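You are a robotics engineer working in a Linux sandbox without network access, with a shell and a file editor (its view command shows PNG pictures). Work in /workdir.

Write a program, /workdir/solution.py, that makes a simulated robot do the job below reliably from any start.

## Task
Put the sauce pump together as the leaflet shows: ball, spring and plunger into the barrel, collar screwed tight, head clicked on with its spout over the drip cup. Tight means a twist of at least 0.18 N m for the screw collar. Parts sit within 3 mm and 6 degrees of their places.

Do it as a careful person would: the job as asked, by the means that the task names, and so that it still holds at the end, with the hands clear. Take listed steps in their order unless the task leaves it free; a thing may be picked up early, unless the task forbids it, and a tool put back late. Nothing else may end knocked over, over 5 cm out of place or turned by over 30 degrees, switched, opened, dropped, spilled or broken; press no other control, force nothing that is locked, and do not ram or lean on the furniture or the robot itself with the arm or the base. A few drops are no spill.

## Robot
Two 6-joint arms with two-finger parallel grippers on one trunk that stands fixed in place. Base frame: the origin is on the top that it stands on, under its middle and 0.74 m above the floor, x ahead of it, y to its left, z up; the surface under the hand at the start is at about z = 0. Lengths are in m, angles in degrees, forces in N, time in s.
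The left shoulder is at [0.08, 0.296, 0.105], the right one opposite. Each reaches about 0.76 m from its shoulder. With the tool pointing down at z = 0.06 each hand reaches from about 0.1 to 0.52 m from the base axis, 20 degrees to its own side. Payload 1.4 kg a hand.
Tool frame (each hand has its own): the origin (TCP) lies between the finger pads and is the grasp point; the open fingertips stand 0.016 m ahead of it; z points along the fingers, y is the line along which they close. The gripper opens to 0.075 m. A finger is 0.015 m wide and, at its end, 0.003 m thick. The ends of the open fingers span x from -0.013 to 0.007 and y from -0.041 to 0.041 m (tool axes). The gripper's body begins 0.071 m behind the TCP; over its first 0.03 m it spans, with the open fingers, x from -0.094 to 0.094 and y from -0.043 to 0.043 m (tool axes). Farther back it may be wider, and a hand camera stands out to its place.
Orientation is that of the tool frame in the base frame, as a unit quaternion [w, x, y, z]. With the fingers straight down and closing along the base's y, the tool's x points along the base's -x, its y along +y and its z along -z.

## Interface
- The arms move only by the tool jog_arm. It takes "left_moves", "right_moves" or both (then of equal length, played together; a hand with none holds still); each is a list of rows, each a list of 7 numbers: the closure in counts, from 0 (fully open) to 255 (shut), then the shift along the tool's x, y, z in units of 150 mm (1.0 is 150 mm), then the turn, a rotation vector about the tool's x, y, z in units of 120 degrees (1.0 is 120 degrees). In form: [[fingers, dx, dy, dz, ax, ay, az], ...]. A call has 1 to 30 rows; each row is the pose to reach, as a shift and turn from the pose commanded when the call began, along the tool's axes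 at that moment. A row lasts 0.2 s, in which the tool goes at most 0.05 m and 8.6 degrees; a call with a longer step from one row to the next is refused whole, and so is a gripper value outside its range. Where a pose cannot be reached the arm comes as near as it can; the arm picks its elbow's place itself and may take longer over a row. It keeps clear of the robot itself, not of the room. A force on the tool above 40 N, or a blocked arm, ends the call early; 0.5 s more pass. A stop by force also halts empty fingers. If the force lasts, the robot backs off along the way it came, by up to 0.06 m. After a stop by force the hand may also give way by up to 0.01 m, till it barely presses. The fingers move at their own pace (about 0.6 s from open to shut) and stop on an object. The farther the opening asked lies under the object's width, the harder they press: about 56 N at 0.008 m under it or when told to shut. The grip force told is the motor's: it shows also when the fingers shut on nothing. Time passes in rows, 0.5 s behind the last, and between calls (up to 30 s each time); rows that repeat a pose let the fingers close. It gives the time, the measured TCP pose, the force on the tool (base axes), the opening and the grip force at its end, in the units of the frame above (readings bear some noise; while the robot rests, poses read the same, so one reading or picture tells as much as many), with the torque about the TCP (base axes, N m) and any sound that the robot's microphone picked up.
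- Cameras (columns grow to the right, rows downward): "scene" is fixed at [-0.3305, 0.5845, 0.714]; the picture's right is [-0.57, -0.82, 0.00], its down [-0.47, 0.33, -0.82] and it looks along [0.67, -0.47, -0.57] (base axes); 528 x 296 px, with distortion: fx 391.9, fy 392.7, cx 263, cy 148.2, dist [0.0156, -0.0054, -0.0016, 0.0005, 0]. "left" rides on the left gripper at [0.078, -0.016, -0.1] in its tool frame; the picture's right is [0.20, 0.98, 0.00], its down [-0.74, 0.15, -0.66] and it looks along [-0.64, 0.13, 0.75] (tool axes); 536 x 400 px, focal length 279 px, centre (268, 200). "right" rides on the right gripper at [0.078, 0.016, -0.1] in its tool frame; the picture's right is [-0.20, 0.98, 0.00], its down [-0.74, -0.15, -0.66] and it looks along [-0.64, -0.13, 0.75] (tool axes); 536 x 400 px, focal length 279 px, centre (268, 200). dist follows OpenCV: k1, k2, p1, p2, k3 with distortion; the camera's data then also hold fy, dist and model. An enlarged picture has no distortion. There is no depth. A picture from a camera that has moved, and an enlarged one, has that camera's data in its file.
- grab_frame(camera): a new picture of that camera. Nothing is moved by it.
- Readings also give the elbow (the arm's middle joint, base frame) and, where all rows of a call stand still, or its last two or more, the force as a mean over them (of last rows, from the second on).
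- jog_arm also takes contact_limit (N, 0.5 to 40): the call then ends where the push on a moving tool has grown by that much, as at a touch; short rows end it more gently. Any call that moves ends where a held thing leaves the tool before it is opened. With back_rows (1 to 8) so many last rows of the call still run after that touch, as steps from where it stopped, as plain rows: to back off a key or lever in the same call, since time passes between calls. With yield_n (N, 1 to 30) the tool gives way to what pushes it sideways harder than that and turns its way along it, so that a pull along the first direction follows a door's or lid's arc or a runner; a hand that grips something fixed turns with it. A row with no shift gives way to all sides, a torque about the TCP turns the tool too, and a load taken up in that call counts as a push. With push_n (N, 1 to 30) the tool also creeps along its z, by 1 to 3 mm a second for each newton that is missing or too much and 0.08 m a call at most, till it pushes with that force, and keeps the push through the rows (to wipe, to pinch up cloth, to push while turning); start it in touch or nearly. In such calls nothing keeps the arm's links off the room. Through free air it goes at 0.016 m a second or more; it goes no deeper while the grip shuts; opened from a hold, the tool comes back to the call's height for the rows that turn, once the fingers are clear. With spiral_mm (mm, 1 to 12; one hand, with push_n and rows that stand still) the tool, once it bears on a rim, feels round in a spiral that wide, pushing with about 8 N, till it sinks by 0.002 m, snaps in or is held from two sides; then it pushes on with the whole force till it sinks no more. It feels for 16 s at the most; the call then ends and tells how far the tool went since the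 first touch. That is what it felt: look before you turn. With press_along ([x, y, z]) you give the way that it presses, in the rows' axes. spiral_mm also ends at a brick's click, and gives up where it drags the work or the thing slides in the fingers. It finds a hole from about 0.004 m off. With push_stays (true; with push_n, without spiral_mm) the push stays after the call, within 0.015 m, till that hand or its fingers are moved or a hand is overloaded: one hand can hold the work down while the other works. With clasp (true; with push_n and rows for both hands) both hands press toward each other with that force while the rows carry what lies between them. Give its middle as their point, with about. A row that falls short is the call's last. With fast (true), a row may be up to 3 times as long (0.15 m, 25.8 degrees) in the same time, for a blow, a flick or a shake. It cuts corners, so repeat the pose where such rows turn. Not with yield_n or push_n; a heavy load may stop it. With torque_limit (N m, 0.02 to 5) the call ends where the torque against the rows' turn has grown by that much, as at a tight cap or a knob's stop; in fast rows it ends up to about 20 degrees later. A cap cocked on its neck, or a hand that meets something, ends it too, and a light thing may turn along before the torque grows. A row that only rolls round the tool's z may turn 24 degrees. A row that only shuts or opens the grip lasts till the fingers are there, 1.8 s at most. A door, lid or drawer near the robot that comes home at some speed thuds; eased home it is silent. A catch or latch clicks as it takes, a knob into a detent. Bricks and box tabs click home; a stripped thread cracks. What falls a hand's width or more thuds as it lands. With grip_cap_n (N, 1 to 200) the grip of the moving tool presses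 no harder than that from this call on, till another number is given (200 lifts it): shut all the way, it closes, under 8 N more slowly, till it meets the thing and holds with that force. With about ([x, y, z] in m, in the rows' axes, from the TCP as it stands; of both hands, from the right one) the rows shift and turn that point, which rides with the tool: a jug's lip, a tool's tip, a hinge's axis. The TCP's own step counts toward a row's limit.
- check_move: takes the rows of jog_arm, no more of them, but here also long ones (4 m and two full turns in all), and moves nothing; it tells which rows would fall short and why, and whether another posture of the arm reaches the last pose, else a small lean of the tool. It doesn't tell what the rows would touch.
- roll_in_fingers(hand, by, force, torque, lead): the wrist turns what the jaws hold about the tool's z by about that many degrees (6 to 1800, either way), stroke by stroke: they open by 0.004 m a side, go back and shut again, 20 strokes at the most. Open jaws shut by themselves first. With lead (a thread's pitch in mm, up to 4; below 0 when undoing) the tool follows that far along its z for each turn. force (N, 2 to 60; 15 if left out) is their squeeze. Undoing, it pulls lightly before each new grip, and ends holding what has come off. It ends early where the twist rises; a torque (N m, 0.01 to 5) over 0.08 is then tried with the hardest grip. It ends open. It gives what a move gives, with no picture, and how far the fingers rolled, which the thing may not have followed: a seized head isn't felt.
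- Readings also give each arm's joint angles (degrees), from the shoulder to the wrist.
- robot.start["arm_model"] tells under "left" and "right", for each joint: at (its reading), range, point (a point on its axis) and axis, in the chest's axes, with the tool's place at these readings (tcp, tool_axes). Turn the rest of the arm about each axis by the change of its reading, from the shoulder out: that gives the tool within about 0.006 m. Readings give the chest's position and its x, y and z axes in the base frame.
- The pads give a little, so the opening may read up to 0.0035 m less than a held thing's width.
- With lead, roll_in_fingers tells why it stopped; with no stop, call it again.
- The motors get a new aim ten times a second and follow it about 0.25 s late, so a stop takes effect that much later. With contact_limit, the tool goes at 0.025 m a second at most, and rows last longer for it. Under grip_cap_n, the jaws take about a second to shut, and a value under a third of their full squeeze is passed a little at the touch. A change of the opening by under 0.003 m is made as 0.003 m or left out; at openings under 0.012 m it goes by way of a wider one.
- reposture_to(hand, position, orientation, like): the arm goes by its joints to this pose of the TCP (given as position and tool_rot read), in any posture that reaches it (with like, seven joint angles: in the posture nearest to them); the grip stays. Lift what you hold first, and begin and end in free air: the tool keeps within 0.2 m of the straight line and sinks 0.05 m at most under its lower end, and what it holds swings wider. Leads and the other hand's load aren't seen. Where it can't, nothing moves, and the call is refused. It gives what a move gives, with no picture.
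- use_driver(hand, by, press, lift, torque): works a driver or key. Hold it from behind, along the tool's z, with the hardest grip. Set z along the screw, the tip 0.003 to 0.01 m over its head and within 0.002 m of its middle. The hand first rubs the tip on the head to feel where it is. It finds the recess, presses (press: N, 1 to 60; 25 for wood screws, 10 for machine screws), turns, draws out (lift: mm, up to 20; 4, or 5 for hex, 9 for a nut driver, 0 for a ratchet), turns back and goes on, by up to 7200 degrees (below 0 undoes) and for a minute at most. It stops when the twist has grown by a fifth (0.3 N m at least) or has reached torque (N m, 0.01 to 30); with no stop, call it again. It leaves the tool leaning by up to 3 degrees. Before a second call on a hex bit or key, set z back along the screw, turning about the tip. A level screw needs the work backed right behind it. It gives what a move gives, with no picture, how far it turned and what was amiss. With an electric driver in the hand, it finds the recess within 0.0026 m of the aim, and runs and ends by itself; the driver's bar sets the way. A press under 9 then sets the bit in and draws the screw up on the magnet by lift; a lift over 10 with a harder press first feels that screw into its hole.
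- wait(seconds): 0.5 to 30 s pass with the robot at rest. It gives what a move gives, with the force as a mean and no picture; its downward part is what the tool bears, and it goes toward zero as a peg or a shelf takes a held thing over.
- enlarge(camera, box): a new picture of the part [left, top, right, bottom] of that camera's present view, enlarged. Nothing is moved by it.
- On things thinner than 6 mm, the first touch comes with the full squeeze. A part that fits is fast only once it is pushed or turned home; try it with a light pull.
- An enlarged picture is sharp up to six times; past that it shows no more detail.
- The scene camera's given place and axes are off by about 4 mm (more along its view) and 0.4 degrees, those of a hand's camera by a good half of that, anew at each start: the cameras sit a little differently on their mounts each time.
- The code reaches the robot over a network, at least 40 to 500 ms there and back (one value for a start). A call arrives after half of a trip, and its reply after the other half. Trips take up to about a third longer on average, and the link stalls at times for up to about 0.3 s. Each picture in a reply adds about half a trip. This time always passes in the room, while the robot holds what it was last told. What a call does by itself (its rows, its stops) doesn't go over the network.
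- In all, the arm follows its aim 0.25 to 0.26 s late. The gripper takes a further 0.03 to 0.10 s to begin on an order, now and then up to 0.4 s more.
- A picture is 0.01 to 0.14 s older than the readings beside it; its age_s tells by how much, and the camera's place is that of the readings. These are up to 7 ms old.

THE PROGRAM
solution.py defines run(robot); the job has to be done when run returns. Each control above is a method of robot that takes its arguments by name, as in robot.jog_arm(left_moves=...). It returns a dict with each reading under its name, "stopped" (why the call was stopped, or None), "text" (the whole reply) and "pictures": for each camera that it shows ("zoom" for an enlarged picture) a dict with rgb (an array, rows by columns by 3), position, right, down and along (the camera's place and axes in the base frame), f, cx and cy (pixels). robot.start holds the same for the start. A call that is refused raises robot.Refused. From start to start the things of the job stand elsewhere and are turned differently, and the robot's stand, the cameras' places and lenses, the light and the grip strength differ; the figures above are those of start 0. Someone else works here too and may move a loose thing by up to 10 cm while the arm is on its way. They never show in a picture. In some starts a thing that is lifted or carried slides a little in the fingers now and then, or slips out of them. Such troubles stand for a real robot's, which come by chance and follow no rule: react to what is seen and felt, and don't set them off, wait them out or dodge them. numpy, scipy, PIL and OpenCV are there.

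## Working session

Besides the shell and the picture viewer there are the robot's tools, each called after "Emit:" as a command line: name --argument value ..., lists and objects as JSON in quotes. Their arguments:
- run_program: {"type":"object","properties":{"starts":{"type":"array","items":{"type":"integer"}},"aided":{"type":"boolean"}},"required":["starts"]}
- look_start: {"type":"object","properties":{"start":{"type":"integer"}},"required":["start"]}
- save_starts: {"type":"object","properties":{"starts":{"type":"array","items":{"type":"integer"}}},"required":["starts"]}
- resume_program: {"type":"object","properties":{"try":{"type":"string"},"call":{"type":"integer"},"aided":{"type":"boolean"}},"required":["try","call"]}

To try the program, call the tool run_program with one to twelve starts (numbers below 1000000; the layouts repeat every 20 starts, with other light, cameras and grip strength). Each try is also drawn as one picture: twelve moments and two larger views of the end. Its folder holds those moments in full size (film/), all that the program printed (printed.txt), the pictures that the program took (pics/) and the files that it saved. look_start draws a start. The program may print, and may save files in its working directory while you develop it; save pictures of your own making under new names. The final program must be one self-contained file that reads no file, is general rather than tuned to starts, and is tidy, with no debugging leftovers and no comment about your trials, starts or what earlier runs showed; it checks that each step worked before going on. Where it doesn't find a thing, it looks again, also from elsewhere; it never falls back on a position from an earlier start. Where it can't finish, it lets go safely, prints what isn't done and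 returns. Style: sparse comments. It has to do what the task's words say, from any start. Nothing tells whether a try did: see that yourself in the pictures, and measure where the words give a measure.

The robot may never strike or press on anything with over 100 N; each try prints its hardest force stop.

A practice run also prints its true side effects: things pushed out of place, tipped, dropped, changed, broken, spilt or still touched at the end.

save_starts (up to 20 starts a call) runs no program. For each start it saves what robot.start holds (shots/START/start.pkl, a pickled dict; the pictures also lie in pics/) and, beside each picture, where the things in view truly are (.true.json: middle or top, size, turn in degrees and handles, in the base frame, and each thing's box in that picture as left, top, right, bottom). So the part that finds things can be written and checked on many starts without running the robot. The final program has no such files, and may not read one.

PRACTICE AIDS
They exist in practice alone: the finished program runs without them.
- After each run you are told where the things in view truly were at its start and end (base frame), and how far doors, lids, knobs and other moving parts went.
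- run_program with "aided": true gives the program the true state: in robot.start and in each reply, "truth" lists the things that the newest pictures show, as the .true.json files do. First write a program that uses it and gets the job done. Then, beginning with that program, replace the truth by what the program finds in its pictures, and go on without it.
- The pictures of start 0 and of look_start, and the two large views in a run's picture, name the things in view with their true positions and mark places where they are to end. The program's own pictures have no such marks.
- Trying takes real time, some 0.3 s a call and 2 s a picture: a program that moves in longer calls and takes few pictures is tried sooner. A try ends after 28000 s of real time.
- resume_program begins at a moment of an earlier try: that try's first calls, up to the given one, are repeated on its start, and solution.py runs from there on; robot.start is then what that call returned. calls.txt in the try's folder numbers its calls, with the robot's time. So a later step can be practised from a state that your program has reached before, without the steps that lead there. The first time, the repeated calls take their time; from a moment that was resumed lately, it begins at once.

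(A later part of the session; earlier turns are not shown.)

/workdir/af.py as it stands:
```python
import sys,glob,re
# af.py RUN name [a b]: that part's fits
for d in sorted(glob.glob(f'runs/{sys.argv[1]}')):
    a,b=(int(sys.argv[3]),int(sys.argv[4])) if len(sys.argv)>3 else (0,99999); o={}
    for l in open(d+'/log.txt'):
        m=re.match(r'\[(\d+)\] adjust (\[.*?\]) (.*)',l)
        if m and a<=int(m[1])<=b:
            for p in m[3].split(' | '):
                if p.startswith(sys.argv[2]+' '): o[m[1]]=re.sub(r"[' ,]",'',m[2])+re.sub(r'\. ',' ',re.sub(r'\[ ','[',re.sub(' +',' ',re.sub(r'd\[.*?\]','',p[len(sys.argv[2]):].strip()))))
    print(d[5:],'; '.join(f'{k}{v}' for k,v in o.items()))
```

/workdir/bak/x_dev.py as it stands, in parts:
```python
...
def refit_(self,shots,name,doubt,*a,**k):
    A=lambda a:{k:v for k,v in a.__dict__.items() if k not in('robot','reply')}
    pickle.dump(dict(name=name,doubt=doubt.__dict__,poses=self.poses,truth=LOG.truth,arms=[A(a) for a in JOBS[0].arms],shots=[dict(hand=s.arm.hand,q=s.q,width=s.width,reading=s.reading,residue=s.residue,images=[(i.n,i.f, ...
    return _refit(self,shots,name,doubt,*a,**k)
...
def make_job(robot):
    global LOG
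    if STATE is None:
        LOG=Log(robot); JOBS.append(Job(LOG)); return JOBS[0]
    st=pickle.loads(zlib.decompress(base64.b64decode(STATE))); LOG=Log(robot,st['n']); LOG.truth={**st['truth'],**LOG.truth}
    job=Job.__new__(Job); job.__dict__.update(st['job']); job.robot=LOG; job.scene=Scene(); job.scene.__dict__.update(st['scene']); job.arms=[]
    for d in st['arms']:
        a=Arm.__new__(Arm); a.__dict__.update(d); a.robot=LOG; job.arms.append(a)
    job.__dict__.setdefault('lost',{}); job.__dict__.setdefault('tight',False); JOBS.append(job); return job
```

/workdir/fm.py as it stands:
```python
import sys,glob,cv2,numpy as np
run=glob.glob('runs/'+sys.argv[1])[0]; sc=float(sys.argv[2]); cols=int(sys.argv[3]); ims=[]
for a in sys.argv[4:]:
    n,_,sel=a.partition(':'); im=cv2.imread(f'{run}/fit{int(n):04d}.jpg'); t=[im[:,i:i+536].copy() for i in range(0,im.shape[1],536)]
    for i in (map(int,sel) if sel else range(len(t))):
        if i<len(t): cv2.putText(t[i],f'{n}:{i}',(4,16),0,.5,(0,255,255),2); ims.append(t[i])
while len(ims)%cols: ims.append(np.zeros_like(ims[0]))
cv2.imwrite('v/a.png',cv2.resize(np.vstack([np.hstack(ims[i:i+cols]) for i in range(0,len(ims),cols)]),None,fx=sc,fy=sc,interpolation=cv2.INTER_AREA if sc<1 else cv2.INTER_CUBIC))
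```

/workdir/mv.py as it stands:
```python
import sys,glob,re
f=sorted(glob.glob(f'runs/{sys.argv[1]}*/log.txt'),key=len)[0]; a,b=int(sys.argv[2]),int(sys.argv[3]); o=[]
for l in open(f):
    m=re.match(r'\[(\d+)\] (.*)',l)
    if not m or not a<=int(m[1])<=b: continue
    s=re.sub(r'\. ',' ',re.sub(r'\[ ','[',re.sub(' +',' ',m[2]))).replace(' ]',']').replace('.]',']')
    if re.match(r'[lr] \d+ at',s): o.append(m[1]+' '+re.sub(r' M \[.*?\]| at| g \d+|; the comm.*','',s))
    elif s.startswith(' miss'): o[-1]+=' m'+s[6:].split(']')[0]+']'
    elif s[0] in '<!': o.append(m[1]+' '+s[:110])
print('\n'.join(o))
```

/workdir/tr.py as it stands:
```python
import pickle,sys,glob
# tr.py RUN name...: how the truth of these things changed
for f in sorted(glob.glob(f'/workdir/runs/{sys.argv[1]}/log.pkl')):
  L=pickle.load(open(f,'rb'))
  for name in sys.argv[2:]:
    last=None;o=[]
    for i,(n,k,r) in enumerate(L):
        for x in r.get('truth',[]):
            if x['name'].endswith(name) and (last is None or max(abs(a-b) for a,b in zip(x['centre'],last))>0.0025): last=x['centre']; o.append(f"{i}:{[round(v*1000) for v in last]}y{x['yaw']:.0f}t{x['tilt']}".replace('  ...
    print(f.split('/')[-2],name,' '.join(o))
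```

```bash
cd /workdir && sed -i "s/if k not in('robot','reply')/if k not in('robot','reply','handling')/g" x_dev.py && sed -i "s/a=Arm.__new__(Arm); a.__dict__.update(d); a.robot=LOG;/a=Arm.__new__(Arm); a.__dict__.update(d); a.handling=None; a.robot=LOG;/" x_dev.py && grep -c handling x_dev.py; python3 st.py 025_start51 | cut -c1-900; python3 tr.py 025_start51 head; python3 mv.py 025_start51 555 660 | cut -c1-120 | head -70; cat v/o42.txt
```

```text
3
025_start51 546:find head 558:-head~12 565:-head~34 572:-head~78 622:+head~4 633:Gr105 634:set_down CRASH 

025_start51 head 0:[161,-282,13]y-23t81 88:[161,-281,58]y-30t82 89:[316,-193,56]y-78t83 90:[317,-191,38]y-82t83 91:[316,-191,33]y-77t82 93:[316,-191,28]y-77t82 94:[316,-191,25]y-77t82 95:[316,-191,22]y-77t82
556 r 28 [169.4 -210.3 98.5] F [1.7 -0.3 0.5] w 0.0 
558 < confirm head (False, array([151.2, -286.6, 17.6]), 'head[0.161, -0.282, 0.013]y-23.0t81')
559 r 8 [141 -237.9 104.7] F [2.2 -0.1 1.1] w 0.0 
563 r 39 [149.1 -396 97.4] F [0.2 -0.1 1.6] w 0.0 
565 < confirm head (False, array([126.7, -280.6, 12.2]), 'head[0.161, -0.282, 0.013]y-23.0t81')
567 r 33 [188.8 -211.2 95] F [0.7 0.5 0.2] w 0.0 
570 r 25 [181.7 -245.4 95.2] F [0.6 2 1.4] w 0.0 
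572 < confirm head (False, array([189.3, -210 , 21.5]), 'head[0.161, -0.282, 0.013]y-23.0t81')
573 r 15 [146.2 -391.4 93.6] F [0.3 0.7 -0.8] w 0.0 
575 r 22 [157 -376.4 95.8] F [-0.2 -0.6 0.8] w 0.0 
577 r 25 [172.6 -112.2 95.7] F [-1.2 -1.4 -0.2] w 0.0 
579 r 16 [252.9 -328.9 202.6] F [1.2 1.8 -1.2] w 0.0 
580 r 2 [252.3 -328.1 203.9] F [1.2 0 -0.8] w 74.9 
581 l 21 [159 -39.6 91] F [0.6 1.3 1.2] w 73.3 
583 l 15 [211.6 108.5 94.3] F [-1.7 1.2 -1.2] w 73.3 
585 l 15 [243.1 326.7 197.4] F [0 -0.8 -1.3] w 73.3 
586 r 17 [184.5 1.6 84.3] F [0.8 -0.2 1] w 74.9 
589 r 17 [254.3 -325 200.4] F [-1.4 1.5 -1.7] w 74.9 
590 l 8 [163.4 352 96.1] F [1.3 0 0.5] w 73.3 
592 l 17 [151.6 374.4 97.1] F [1 0 1.5] w 73.3 
594 l 11 [246.1 323.3 194.3] F [-1.9 0.2 -1.6] w 73.3 
595 r 14 [434.8 -402.8 95.9] F [-5.7 1.9 -1.8] w 74.9 
597 r 15 [365.3 -451.6 80.3] F [1.4 -1.5 0.5] w 74.9 
600 r 15 [468.3 -125.3 88.5] F [-2.6 -0.8 -0.4] w 74.9 
602 r 12 [437.6 -157.7 81.8] F [2.7 0.4 0.9] w 74.9 
604 r 13 [249 -326.6 203.3] F [0.5 0.1 -0.7] w 74.9 
605 l 11 [369.4 153.5 129.6] F [-3.8 1.6 -2.1] w 73.3 
608 l 9 [386.3 138.7 86.8] F [2.6 -1.3 -0.7] w 73.3 
610 l 12 [431 371.5 99.3] F [-4.5 -0.8 -1.5] w 73.3 
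612 l 15 [364 428.3 80.3] F [1.3 -0.8 0.4] w 73.3 
615 l 17 [246.9 328.3 196.7] F [0.1 0.6 -1] w 73.3 
616 r 6 [160.4 -288.9 99.2] F [0.9 -0.9 1.8] w 74.9 
620 r 30 [186.8 -262.9 82.3] F [1.6 -0.4 0.5] w 74.9 
622 < confirm head (True, array([164.8, -282.3, 13.9]), 'head[0.161, -0.282, 0.013]y-23.0t81')
623 r 2 [186.5 -262.4 81.6] F [0.6 -0.5 0.5] w 22.9 
624 r 13 [177.1 -280 56] F [-0.8 1.4 0.1] w 22.9 
627 r 1 [176 -281.5 49.6] F [-0.7 1.4 0.9] w 22.9 
628 r 2 [171.8 -283 39.5] F [1.3 0.6 0.6] w 22.9 
629 r 1 [168.9 -283.9 35.6] F [1.3 0.8 0.2] w 22.9  m[0.3 0.6 -1.2]
630 r 1 [166.5 -284.5 29.6] F [0.2 -0.5 0.7] w 22.9  m[0.7 0.7 0.4]
631 r 1 [165.9 -284.3 26.6] F [1.3 -0.9 0.7] w 22.9  m[-0.3 0.1 -0.1]
632 r 1 [164.8 -284.4 24.7] F [2.6 0.5 1.8] w 22.7  m[-0.6 -0.2 -1]
633 r 2 [164.3 -284 24.7] F [0.9 -0.6 1.8] w 7.8 {'grip_cap_n': 40} 
633 < grasp head ('right', 'cost 4.6 tilt 105')
634 r 12 [165.1 -284.2 69.5] F [-0.3 0.1 -2.2] w 7.8 
635 r 17 [318.8 -193.1 67.6] F [-2.2 -0.5 -0.9] w 7.8 
636 r 3 [319.3 -190.1 49] F [-1 -0.1 -0.1] w 7.8 
637 r 1 [318.6 -190.9 43.8] F [-0.2 -0.2 -0.5] w 7.8  m[0.3 0.3 1]
638 r 1 [318.2 -190.1 41.5] F [0.6 0 2] w 7.8  m[0.7 -0.5 -0.7]
639 r 1 [318.6 -190.6 38.7] F [0.9 -0.1 0.7] w 7.8  m[0.3 0 -0.8]
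640 r 1 [318 -190.8 36.2] F [0.3 -0.1 0.6] w 7.8  m[0.8 0.2 -1.3]
641 r 1 [318.9 -190.4 33] F [1 1.1 0.6] w 7.8  m[-0.1 -0.2 -1.1]
642 r 2 [319 -190.9 33.3] F [0.9 0.7 -0.3] w 7.8 
643 r 2 [319 -190.7 33.3] F [-0.7 -0.4 -1.5] w 17.8 
644 r 6 [332.5 -201.9 72.1] F [-3.7 0.3 -1.3] w 17.8 
645 r 17 [295 -172.2 60.4] F [0.8 0.6 0.1] w 17.8 
646 r 2 [295.8 -172.2 60.6] F [1.1 1.2 -0.1] w 22.7 
649 r 15 [252.6 -327.6 202.4] F [0.1 0.3 -0.7] w 22.7 
650 r 2 [252.9 -328.1 202.8] F [0.6 0.3 -1.9] w 74.6 
021_start1 jar 0.82 e1 a0 | lid 0.79 e1 a0 | plunger 0.86 e1 a0 | collar 0.71 e1 a1 | head 0.63 e3 a-2 | ring 0.78 e1 a-0 | cup 0.67 e1 a1 55s
021_start10 jar 0.74 e2 a0 | lid 0.69 e3 a1 | plunger 0.66 e3 a1 | collar 0.74 e2 a0 | head 0.63 e3 a1 | ring 0.72 e3 a3 | cup 0.72 e3 a1 55s
021_start11 jar 0.77 e3 a0 | lid 0.77 e3 a1 | plunger 0.75 e2 a1 | collar 0.70 e4 a1 | head 0.69 e5 a-1 | ring 0.76 e4 a2 | cup 0.70 e3 a2 55s
021_start4 jar 0.80 e2 a0 | lid 0.80 e2 a-0 | plunger 0.78 e2 a0 | collar 0.64 e4 a1 | head 0.65 e5 a-2 | ring 0.64 e2 a6 | cup 0.53 e3 a1 54s
021_start5 jar 0.85 e1 a0 | lid 0.76 e2 a0 | plunger 0.78 e1 a0 | collar 0.72 e1 a0 | head 0.54 e2 a-0 | ring 0.78 e2 a2 | cup 0.64 e2 a1 58s
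021_start6 jar 0.79 e2 a0 | lid 0.78 e1 a1 | plunger 0.82 e1 a1 | collar 0.69 e2 a1 | head 0.59 e5 a-2 | ring 0.77 e3 a4 | cup 0.70 e2 a2 54s
021_start7 jar 0.78 e1 a0 | lid 0.71 e1 a0 | plunger 0.73 e2 a1 | collar 0.64 e1 a1 | head 0.61 e2 a-2 | ring 0.70 e2 a0 | cup 0.61 e1 a2 55s
021_start8 jar 0.81 e1 a0 | lid 0.71 e1 a-0 | plunger 0.77 e1 a0 | collar 0.68 e2 a1 | head 0.64 e3 a2 | ring 0.68 e3 a1 | cup 0.65 e1 a2 56s
023_start14 jar 0.79 e1 a0 | lid 0.74 e1 a0 | plunger 0.76 e1 a0 | collar 0.74 e0 a0 | head 0.63 e1 a0 | ring 0.86 e1 a2 | cup 0.69 e1 a2 60s
023_start15 jar 0.81 e2 a0 | lid 0.71 e3 a0 | plunger 0.81 e1 a0 | collar 0.73 e1 a0 | head 0.63 e1 a0 | ring 0.77 e1 a-0 | cup 0.71 e1 a2 60s
023_start16 jar 0.81 e1 a0 | lid 0.76 e1 a0 | plunger 0.77 e2 a1 | collar 0.76 e1 a0 | head 0.59 e2 a-0 | ring 0.85 e2 a1 | cup 0.67 e1 a2 59s
023_start17 jar 0.82 e1 a0 | lid 0.79 e2 a1 | plunger 0.81 e2 a0 | collar 0.69 e2 a1 | head 0.66 e4 a-1 | ring 0.74 e3 a6 | cup 0.72 e2 a3 56s
023_start18 jar 0.82 e1 a0 | lid 0.72 e1 a1 | plunger 0.72 e2 a0 | collar 0.76 e1 a0 | head 0.64 e2 a2 | ring 0.83 e2 a1 | cup 0.71 e1 a1 51s
023_start19 jar 0.83 e0 a0 | lid 0.77 e1 a0 | plunger 0.82 e1 a0 | collar 0.73 e1 a1 | head 0.59 e3 a-2 | ring 0.85 e1 a2 | cup 0.65 e1 a-0 55s
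023_start25 jar 0.87 e2 a0 | lid 0.76 e2 a0 | plunger 0.83 e2 a1 | collar 0.84 e1 a0 | head 0.57 e3 a-0 | ring 0.84 e1 a2 | cup 0.69 e2 a1 52s
023_start28 jar 0.78 e1 a0 | lid 0.70 e1 a-1 | plunger 0.80 e1 a0 | collar 0.71 e1 a0 | head 0.71 e2 a2 | ring 0.65 e1 a6 | cup 0.70 e0 a2 63s
024_start18 jar 0.82 e1 a0 | lid 0.71 e1 a1 | plunger 0.74 e2 a1 | collar 0.78 e1 a0 | head 0.56 e6 a-1 | ring 0.82 e2 a1 | cup 0.69 e1 a2 57s
024_start20 jar 0.83 e3 a0 | lid 0.73 e4 a0 | plunger 0.84 e4 a0 | collar 0.82 e3 a0 | head 0.71 e3 a2 | ring 0.90 e2 a0 | cup 0.76 e3 a2 60s
024_start22 jar 0.80 e1 a0 | lid 0.73 e2 a0 | plunger 0.77 e1 a1 | collar 0.62 e2 a2 | head 0.70 e2 a1 | ring 0.83 e1 a3 | cup 0.72 e0 a3 59s
024_start23 jar 0.81 e1 a0 | lid 0.81 e1 a0 | plunger 0.82 e1 a0 | collar 0.66 e0 a1 | head 0.61 e2 a-2 | ring 0.73 e2 a2 | cup 0.57 e1 a3 51s
024_start25 jar 0.71 e2 a0 | lid 0.82 e3 a0 | plunger 0.81 e2 a0 | collar 0.82 e1 a0 | head 0.56 e2 a0 | ring 0.83 e1 a2 | cup 0.66 e2 a1 50s
024_start28 jar 0.79 e1 a0 | lid 0.72 e1 a-0 | plunger 0.82 e1 a0 | collar 0.69 e0 a0 | head 0.73 e2 a2 | ring 0.71 e1 a2 | cup 0.70 e1 a2 53s
024_start29 jar 0.84 e2 a0 | lid 0.80 e2 a1 | plunger 0.80 e1 a1 | collar 0.69 e1 a1 | head 0.74 e3 a3 | ring 0.72 e3 a3 | cup 0.62 e2 a3 53s
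024_start34 jar 0.78 e1 a0 | lid 0.73 e1 a0 | plunger 0.73 e1 a1 | collar 0.71 e1 a1 | head 0.64 e1 a0 | ring 0.84 e1 a2 | cup 0.71 e1 a2 51s
024_start39 jar 0.68 e1 a0 | lid 0.78 e1 a1 | plunger 0.79 e2 a1 | collar 0.56 e3 a1 | head 0.61 e4 a1 | ring 0.69 e3 a2 | cup 0.57 e3 a2 52s
024_start51 jar 0.78 e3 a0 | lid 0.77 e3 a0 | plunger 0.76 e2 a0 | collar 0.66 e5 a1 | head 0.65 e5 a-1 | ring 0.79 e5 a2 | cup 0.75 e4 a1 52s
```

```bash
cd /workdir && python3 af.py 025_start51 head; python3 fm.py 025_start51 0.6 4 558 622
```

```text
025_start51 558[rr]s0.56/993 err[-10.2 -5 10.2] tilt 99.0/81; 565[rr]s0.34/576 err[-43.8 21.7 0.5] tilt 9.0/81; 572[rr]s0.43/577 err[5.6 38.2 -33.6] tilt 86.6/81; 622[rr]s0.75/1014 err[3.8 -0.3 0.9] tilt 80.3/81; 626[r]s0.85/386 err[3.9 -0.9 0.8] tilt 79.6/81
```

View /workdir/v/a.png

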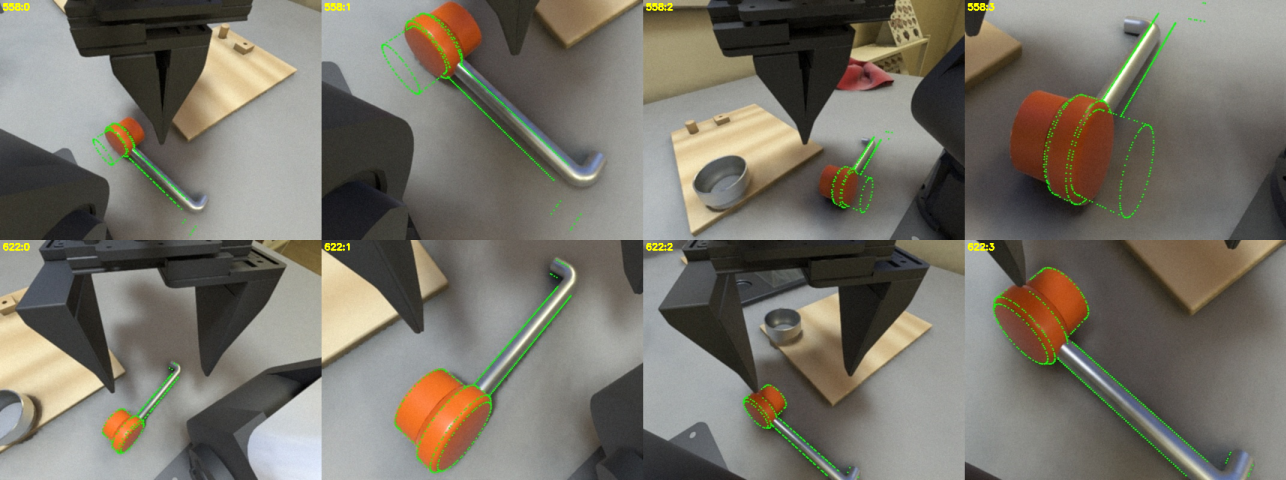

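```bash
cd /workdir && ls && wc -l src/*.py && cat x_dev.py x2.py x6.py && cat build.py
```

```text
af.py
bak
base.py
build.py
dev.py
e1.py
e10.py
e2.py
e3.py
e4.py
e5.py
e6.py
e7.py
e8.py
e9.py
ed.py
fm.py
kin.py
lg.py
mont.py
mv.py
old
pf.py
pics
replay.py
runs
sheet.py
shots
solution.py
src
st.py
start0
tr.py
u1.py
u10.py
u11.py
u12.py
u13.py
u14.py
u15.py
u16.py
u17.py
u18.py
u19.py
u2.py
u20.py
u21.py
u22.py
u23.py
u24.py
u25.py
u26.py
u27.py
u28.py
u29.py
u3.py
u30.py
u31.py
u32.py
u33.py
u34.py
u35.py
u36.py
u37.py
u38.py
u39.py
u4.py
u40.py
u41.py
u42.py
u5.py
u6.py
u7.py
u8.py
u9.py
v
vis0.py
x1.py
x2.py
x3.py
x4.py
x5.py
x6.py
x_dev.py
   186 src/a_geom.py
   283 src/b_shapes.py
   261 src/c_vision.py
   108 src/d_model.py
   298 src/e_scene.py
    87 src/f_arm.py
   189 src/g_plan.py
   219 src/h_bench.py
   274 src/i_job.py
   274 src/j_run.py
  2179 total
# ---- development harness
import pickle, time, base64, traceback, zlib
NAMES={'sauce pump jar':'jar','square pump lid':'lid','pump barrel':'barrel','valve ball':'ball','pump spring':'spring','pump plunger':'plunger','portion ring':'ring','drip cup':'cup','screw collar':'collar','spout head':'head','left pump board':'left board','right pump board':'right board','sauce pump leaflet':'leaflet'}
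np.set_printoptions(precision=1,suppress=True,linewidth=220)
class Log:
    def __init__(s,robot,n0=0): s.r=robot; s.start=robot.start; s.Refused=robot.Refused; s.truth={}; s.n=n0; s.items=[('start',{},s.strip(robot.start))]; s.f=open('log.txt','w'); s.time=0
    def strip(s,r):
        r=dict(r); r['pictures']={c:{k:v for k,v in p.items() if k!='rgb'} for c,p in r.get('pictures',{}).items()}
        for x in r.get('truth',[]):
            if x['name'] in NAMES: s.truth[NAMES[x['name']]]=x
        s.time=r.get('time',0); return r
    def __getattr__(s,n):
        def f(**k):
            s.n+=1
            if s.n>1300 and n=='enlarge': raise RuntimeError('budget')
            try: r=getattr(s.r,n)(**k)
            except s.Refused as e: s.items.append((n,k,{'refused':str(e),'pictures':{}})); raise
            s.items.append((n,k,s.strip(r))); return r
        return f
    def say(s,*a): print(f'[{s.n}]',*a,file=s.f,flush=True)
    def save(s): pickle.dump(s.items,open('log.pkl','wb'))
LOG=None
def say(*a): LOG.say(*a)
def dev_draw(image,poses,names):
    im=image.rgb[...,::-1].copy()
    for n in names:
        e=image.visible_edges(shape_of(n),poses[n],[(shape_of(k),T) for k,T in poses.items()])
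        for u in image.project(outline(e,poses[n],image.shot.camera[:3,3])[0]): cv2.circle(im,(int(u[0]*8),int(u[1]*8)),6,(0,255,0),-1,cv2.LINE_AA,3)
    return im[::-1,::-1].copy()
def vs_truth(scene,n):
    t=LOG.truth.get(n)
    if not t or n not in scene.poses: return ''
    T=scene.poses[n]; return f" err{(apply(T,shape_of(n).middle)-t['centre'])*1000} tilt {np.degrees(lean(T)):.1f}/{t['tilt']}"
_adjust=Scene.adjust
def adjust_(self,shots,free,*a,**k):
    before=dict(self.poses); r=_adjust(self,shots,free,*a,**k)
    if len(shots)<=4 or k.get('learn'):
        say('adjust',[s.arm.hand[0] for s in shots],' | '.join(f"{n} s{self.share(n):.2f}/{self.support[n][1]:.0f} d{between(before[n],self.poses[n])[:3]*1000}{vs_truth(self,n)}" for n in free)) if free and a[0][-1]<1 or len(shots)>4 else 0
    if len(shots)<=4 and a[0][-1]<1:
        ims=[cv2.resize(dev_draw(i,self.poses,[*free,*k.get('fixed',a[1] if len(a)>1 else ())]),(536,400)) for s in shots for i in s.images]
        cv2.imwrite(f'fit{LOG.n:04d}.jpg',np.hstack(ims))
    return r
Scene.adjust=adjust_
_send=Arm.send
def send_(self,aims,**k):
    try: return _send(self,aims,**k)
    finally:
        say(self.hand[0],len(aims),'at',self.tool()[:3,3]*1000,'F',self.force,'M',self.torque*10,'w %.1f g %.0f'%(self.width*1000,self.reply[self.hand+'_grip_force']),k or '',self.reply['stopped'] or '',{k:v for k,v in self.reply.items() if 'sound' in k or 'heard' in k} or '')
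        LOG.items[-1][1]['aim']=aims[-1]
Arm.send=send_
_step=Arm.step
def step_(self,T,*a,**k):
    m=_step(self,T,*a,**k); say('  miss',m*1000,np.degrees(between(self.tool(),T)[3:])); return m
Arm.step=step_
_image=Image.__init__
def image_(self,*a): _image(self,*a); self.n=LOG.n
Image.__init__=image_
_refit=Scene.refit
def refit_(self,shots,name,doubt,*a,**k):
    A=lambda a:{k:v for k,v in a.__dict__.items() if k not in('robot','reply','handling')}
    pickle.dump(dict(name=name,doubt=doubt.__dict__,poses=self.poses,truth=LOG.truth,arms=[A(a) for a in JOBS[0].arms],shots=[dict(hand=s.arm.hand,q=s.q,width=s.width,reading=s.reading,residue=s.residue,images=[(i.n,i.f,i.centre) for i in s.images]) for s in shots]),open(f'refit{LOG.n:04d}_{name}.pkl','wb'))
    return _refit(self,shots,name,doubt,*a,**k)
Scene.refit=refit_
_register=Scene.register
def register_(self,shot,names):
    c=shot.camera; _register(self,shot,names); d=between(c,shot.camera)
    if names: say('register',shot.arm.hand[0],'%.1fmm %.2fdeg'%(norm(d[:3])*1000,norm(d[3:])/DEG),np.degrees(shot.q).round())
Scene.register=register_
JOBS=[]
def checkpoint(job,tag):
    st=dict(n=LOG.n,tag=tag,truth=LOG.truth,job={k:v for k,v in job.__dict__.items() if k not in('robot','scene','arms','shots','luckless')},scene=job.scene.__dict__,arms=[{k:v for k,v in a.__dict__.items() if k not in('robot','reply','handling')} for a in job.arms])
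    pickle.dump(st,open(f'state_{LOG.n:04d}_{tag}.pkl','wb')); LOG.save(); say('=====',tag,'t=%.0f cpu=%.0f'%(LOG.time,time.process_time()))
STATE=None
def make_job(robot):
    global LOG
    if STATE is None:
        LOG=Log(robot); JOBS.append(Job(LOG)); return JOBS[0]
    st=pickle.loads(zlib.decompress(base64.b64decode(STATE))); LOG=Log(robot,st['n']); LOG.truth={**st['truth'],**LOG.truth}
    job=Job.__new__(Job); job.__dict__.update(st['job']); job.robot=LOG; job.scene=Scene(); job.scene.__dict__.update(st['scene']); job.arms=[]
    for d in st['arms']:
        a=Arm.__new__(Arm); a.__dict__.update(d); a.handling=None; a.robot=LOG; job.arms.append(a)
    job.luckless=None; job.__dict__.setdefault('tight',False); JOBS.append(job); return job
UPTO=None
def brief(n):
    t=LOG.truth.get(n); return f"{n}{t['centre']}y{t['yaw']}t{t['tilt']}" if t else ''
def wrap_(cls,fn,after=None):
    old=getattr(cls,fn)
    def new(self,*a,**k):
        tag=fn+' '+(a[0] if a and isinstance(a[0],str) else '')
        say('>',tag)
        try: r=old(self,*a,**k)
        except Setback as e: say('!!',tag,e); raise
        if after: say('<',tag,after(self,r,*a))
        return r
    setattr(cls,fn,new)
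def off_(j,n): return (np.array(j.offset(n))*[1000,1000,1/DEG,1/DEG] if n in j.scene.poses and 'jar' in j.scene.poses else 'lost',brief(n))
wrap_(Job,'check',lambda j,r,n,*a:off_(j,n)); wrap_(Job,'lower',lambda j,r,n,*a:('%.1f'%(r*1000),brief(n))); wrap_(Job,'find'); wrap_(Job,'confirm',lambda j,r,n,T,*a:(r,apply(j.scene.poses.get(n,T),shape_of(n).middle)*1000,brief(n)))
wrap_(Job,'set_down'); wrap_(Job,'wiggle'); wrap_(Job,'screw',lambda j,r:j.tight); wrap_(Job,'settle_head'); wrap_(Job,'carry'); wrap_(Job,'line_up')
wrap_(Job,'grasp',lambda j,r,n,m:(m.arm.hand,'cost %.1f tilt %.0f'%(m.cost,np.degrees(np.arccos(-m.take[2,2])))))
_install=Job.install
def install_(job,name,action):
    if name in job.built: return
    _install(job,name,action); checkpoint(job,name)
Job.install=install_
def run(robot):
    job=make_job(robot)
    try:
        if not job.scene.poses: job.take_stock(); checkpoint(job,'survey')
        job.assemble()
    except Setback as e: print('GIVING UP',e); say('!! giving up',e)
    except Exception: print(traceback.format_exc()[-200:]); say(traceback.format_exc())
    try: job.withdraw(); print('built',len(job.built)-1,'cpu %.0f'%time.process_time())
    except Exception: print('CRASH'); say(traceback.format_exc())
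    finally: LOG.save()
_make=make_job
def make_job(robot):
    job=_make(robot); LOG.n=546
    for a in job.arms:
        a.read(robot.start); a.aim=a.q.copy(); a.trim=np.zeros(6); a.opening=a.width if a.width>0.01 else 0; a.handling=None; a.refresh()
    job.scene.poses['head']=raised(job.scene.poses['head'],0.04); job.lose('head'); return job
import glob,sys,base64,zlib
def source(upto='z'):
    return ''.join(open(f).read() for f in sorted(glob.glob('/workdir/src/*.py')) if f.split('/')[-1][0]<=upto)
if __name__=='__main__':
    s=source().rstrip()+'\n'
    for extra in sys.argv[1:]:
        if extra.endswith('.pkl'): s+='\nSTATE=%r\n'%base64.b64encode(zlib.compress(open(extra,'rb').read())); print(extra)
        else: s+='\n\n'+open(extra).read()
    open('/workdir/solution.py','w').write(s); print(len(s.splitlines()),'lines')
```

```bash
cd /workdir && cat src/j_run.py
```

```text
# ---------------------------------------------------------------- the job

PITCH = 3.2 * MM
TIGHT = 0.4
LIFT = 0.045
ATTEMPTS = 7


class Job(Hands):
    def __init__(self, robot):
        super().__init__(robot)
        self.tight, self.luckless = False, None

    def choose(self, name):
        """A move that takes the part to its place, or else to a stage from where it can be; and that stage."""
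        place, start = PLACES[name], self.scene.poses[name]
        stop = max(place.stop, 0)
        goal, travel = raised(self.seat(name), stop), place.entry + place.run_up - stop
        beside, above, _, _ = self.offset(name)
        lift = max(place.entry + place.run_up - above, place.run_up) if beside < 0.02 else LIFT
        takers = [arm for arm in self.arms if self.plan([arm], name, start, start, lift, 0)]
        if takers and toppled(name, start):
            for stage in self.righting_stages(start):
                move = self.plan(takers, name, start, stage, lift, STANDOFF)
                if move:
                    return move, stage
        elif takers:
            for arms in ([self.other(self.luckless)], [self.luckless]) if self.luckless else [self.arms]:
                move = self.plan(arms, name, start, goal, lift, travel)
                if move:
                    return move, None
                for stage in itertools.islice(self.stages(name, start), 0, 600, 7):
                    if self.plan(arms, name, stage, goal, LIFT, travel):
                        move = self.plan(takers, name, start, stage, lift, STANDOFF)
                        if move:
                            return move, stage
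        self.refute(name)
        raise Setback(f"no grasp serves for the {name}")

    def righting_stages(self, start):
        """Stages from which the toppled head falls a quarter turn nearer to upright, and then roomier ones as it lies."""
        for tilt in (0, 22) if lean(start) < 130 * DEG else (108,):
            attitudes = [R @ ry(side * tilt * DEG) for R in turns(30) for side in (1, -1)]
            yield from itertools.islice(self.stages("head", start, attitudes), 0, 170, 5)
        as_it_lies = [R @ start[:3, :3] for R in turns(45)]
        yield from itertools.islice(self.stages("head", shift(0.33, 0.7 * start[1, 3], 0), as_it_lies), 0, 200, 3)

    def carry(self, name):
        move, stage = self.choose(name)
        self.grasp(name, move)
        arm = move.arm
        arm.slide(raised(arm.tool(), move.lift), 0.004)
        self.feel(arm)
        if stage is not None:
            return self.set_down(arm, stage)
        self.bring(name, move)
        self.insert(name, move)
        if name == "head":
            self.press(move)
        self.let_go(arm)
        self.check(name, 0.01 if name == "collar" else 0)

    def check(self, name, height=0, afresh=False):
        """Looks whether the part is at that height over its seat; it counts as lost if it is not seen there."""
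        scene = self.scene
        released = scene.poses[name]
        scene.poses[name] = expected = turned_like(raised(self.seat(name), height), released)
        if name == "head":
            scene.poses[name] = expected = self.seat(name)
        points = self.points(name, low={"barrel": 0.1, "plunger": 0.06}.get(name, -1))
        doubt = Doubt(spread(1.2, 2.5, 2, 3), {"spring": 90, "head": 15}.get(name, 0.01))
        for dip in (15, 28, 40) if name in HIDDEN else (25, 40) if afresh else (0, 25):
            shots = self.look(points, [name], dip * DEG) if dip else [self.shoot(arm, points) for arm in self.arms]
            scene.poses[name] = expected
            self.fit_pump(shots, (2, 1.5, 1))
            scene.refit(shots, name, doubt)
            self.fit_pump(shots, (1, 0.7, 0.5), **{name: doubt})
            if scene.share(name) > HIDDEN.get(name, SURE):
                return
        scene.poses[name] = released
        self.lose(name)

    def press(self, move):
        """Pushes the held head straight down until it clicks."""
        arm = move.arm
        q, point = arm.joints(self.tool_at("head", move, 0)), apply(arm.grip, (0, 0, 0.01))
        for force in (4, 8, 12, 16, 20, 24, 28, 32, 35):
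            arm.send([arm.pressing(q, force, point)] * 2)
            if any(sound in str(arm.reply.get("heard")) for sound in ("snap", "click")):
                break
        arm.send([arm.pressing(q, share * force, point) for share in (0.8, 0.6, 0.4, 0.2, 0, 0)])

    def settle_head(self):
        """Turns the head on the stem until its spout is over the cup's seat, and presses it home."""
        move = self.plan(self.arms, "head", self.scene.poses["head"], self.seat("head"), STANDOFF, 0)
        if not move:
            raise Setback("no grasp serves to turn the head")
        self.grasp("head", move)
        arm, T = move.arm, self.scene.poses["head"]
        move.attitude = self.upright("head", move)
        arm.follow([arm.joints(P @ inv(arm.grip)) for P in line(T, self.seat("head"), angle=3 * DEG)])
        self.press(move)
        self.let_go(arm)
        self.check("head")

    def plan_strokes(self):
        """The arm, the tilt and the azimuths that give the longest strokes on the collar."""
        handling, options = HANDLING["collar"], []
        ends = [shift(*T[:3, 3]) for T in (self.scene.poses["collar"], self.seat("collar"))]
        for arm, tilt in itertools.product(self.arms, np.array([32, 26, 38, 20]) * DEG):
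            arm.refresh()
            room = self.room(arm, (*self.built, "collar"), alone=True)

            def serves(azimuth):
                grasp = handling.grasp(azimuth, tilt)
                return rate(room, [(T @ grasp, width) for T in ends for width in (handling.width, WIDEST)])

            bearing = heading(ends[0][:3, 3] - SHOULDER[arm.hand])
            back, ahead = (list(itertools.takewhile(serves, bearing + way * np.arange(0, 56, 5) * DEG)) for way in (1, -1))
            options.append((arm, tilt, back[::-1] + ahead[1:]))
        best = max(options, key=lambda option: len(option[2]))
        if len(best[2]) < 7:
            raise Setback("there is no room to turn the collar")
        return best

    def screw(self):
        """Turns the collar down stroke by stroke. The light grip slips long before anything could strip."""
        arm, tilt, azimuths = self.plan_strokes()
        handling, seat, height = HANDLING["collar"], self.seat("collar")[:3, 3], self.offset("collar")[1]

        def tool(azimuth):
            return shift(*seat + max(height, 0) * UP) @ handling.grasp(azimuth, tilt)

        def swing_to(start, end):
            arm.follow([arm.joints(tool(a)) for a in np.linspace(start, end, 2 + int(abs(end - start) / (7 * DEG)))])

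        def turn(azimuths):
            arm.send([arm.pressing(arm.joints(tool(a)), 4, handling.pad) for a in azimuths])
            return arm.torque[2]

        middle = at = azimuths[len(azimuths) // 2]
        self.park(self.other(arm))
        self.travel(arm, arm.joints(tool(at) @ shift(0, 0, -0.04)), (*self.built, "collar"))
        arm.fingers(WIDEST - 2 * MM)
        arm.slide(tool(at))
        twist, first = 0, 1
        for _ in range(int(5 * 2 * np.pi / (azimuths[1] - azimuths[-1]))):
            swing_to(at, azimuths[first - 1])
            arm.step(tool(azimuths[first]), handling.pad)
            arm.held, arm.handling = "collar", handling
            arm.grip = inv(arm.tool()) @ raised(self.seat("collar"), max(height, 0))
            arm.fingers(0, 15)
            self.feel(arm)
            if twist < TIGHT / 2:
                at, twist = azimuths[-1], turn(azimuths[first + 1:])
                height -= PITCH * (azimuths[first] - at) / (2 * np.pi)
            else:
                for at in azimuths[first + 1:]:
                    twist = turn([at])
                    self.tight = twist > TIGHT
                    if self.tight:
                        break
            arm.relax()
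            arm.held = None
            arm.fingers(WIDEST - 2 * MM)
            if self.tight:
                break
        swing_to(at, middle)
        self.back_off(arm, "collar", tool(middle) @ shift(0, 0, -0.04))
        self.check("collar")

    def on_pump(self, name):
        """Whether the part has been caught by its place, if not yet made fast."""
        if name not in self.scene.poses:
            return False
        beside, above, tilt, _ = self.offset(name)
        return beside < 5 * MM and above < PLACES[name].caught and tilt < 9 * DEG

    def seated(self, name):
        if name not in self.scene.poses:
            return False
        beside, above, tilt, turn = self.offset(name)
        slack = 2.5 if name in HIDDEN else 1
        return max(beside / (5 * MM), abs(above) / (2.5 * MM), tilt / (4.5 * DEG), turn / (3.5 * DEG)) < slack

    def find_pump(self):
        if "jar" in self.lost:
            before = self.lost["jar"]
            self.find("jar", [before])
            for part in set(self.built[1:]) & set(self.scene.poses):
                self.scene.poses[part] = self.scene.poses["jar"] @ inv(before) @ self.scene.poses[part]

    def advance(self, name):
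        """Does the next thing that the part needs."""
        self.find_pump()
        if name in self.lost:
            self.find(name, [self.seat(name), self.lost[name]])
        elif self.done(name):
            self.check(name, afresh=True)
        elif name == "collar" and self.on_pump(name):
            self.tight = False
            self.screw()
        elif name == "head" and self.on_pump(name):
            self.settle_head()
        else:
            self.carry(name)

    def recover(self):
        """Frees the hands after a setback."""
        for arm in self.arms:
            name = arm.held
            if name:
                self.scene.poses[name] = arm.tool() @ arm.grip
                if arm.holding() and "jar" not in self.lost and self.on_pump(name) and name not in HIDDEN:
                    self.let_go(arm)
                elif arm.holding():
                    self.luckless = arm
                    self.lose(name)
                    self.back_off(arm, name, raised(arm.tool(), 0.03))
                    self.find_pump()
                    self.set_down(arm)
                else:
                    arm.held = None
                    self.back_off(arm, name, raised(arm.tool(), 0.04))
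                self.lose(name)

    def done(self, name):
        hands_free = not any(arm.held for arm in self.arms)
        return hands_free and "jar" not in self.lost and self.seated(name) and (self.tight or name != "collar")

    def install(self, name, action):
        """Begins with the action, and goes on until the part is in its place."""
        setbacks, self.luckless = 0, None
        for _ in range(2 * ATTEMPTS):
            try:
                self.recover()
                action(name)
                if self.done(name):
                    return self.built.append(name)
            except (Setback, self.robot.Refused) as trouble:
                print(f"Setback: {trouble}")
                setbacks += 1
                if setbacks == ATTEMPTS:
                    break
            action = self.advance
        raise Setback(f"the {name} could not be put in its place")

    def assemble(self):
        for name in PARTS:
            self.install(name, self.advance)
        # These two move at a touch, so they get a last look.
        for name in ("head", "cup"):
            self.built.remove(name)
            self.install(name, partial(self.check, afresh=True))

    def withdraw(self):
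        """Lets go of everything and takes the hands clear."""
        for action in [self.recover] + [partial(self.park, arm) for arm in self.arms]:
            try:
                action()
            except (Setback, self.robot.Refused) as trouble:
                print(f"Setback: {trouble}")


def run(robot):
    job = Job(robot)
    try:
        job.take_stock()
        job.assemble()
    except (Setback, robot.Refused) as trouble:
        print(f"Giving up: {trouble}")
    job.withdraw()
    missing = [name for name in PARTS if name not in job.built]
    print("Not done: " + ", ".join(missing) if missing else "The pump is together.")
```

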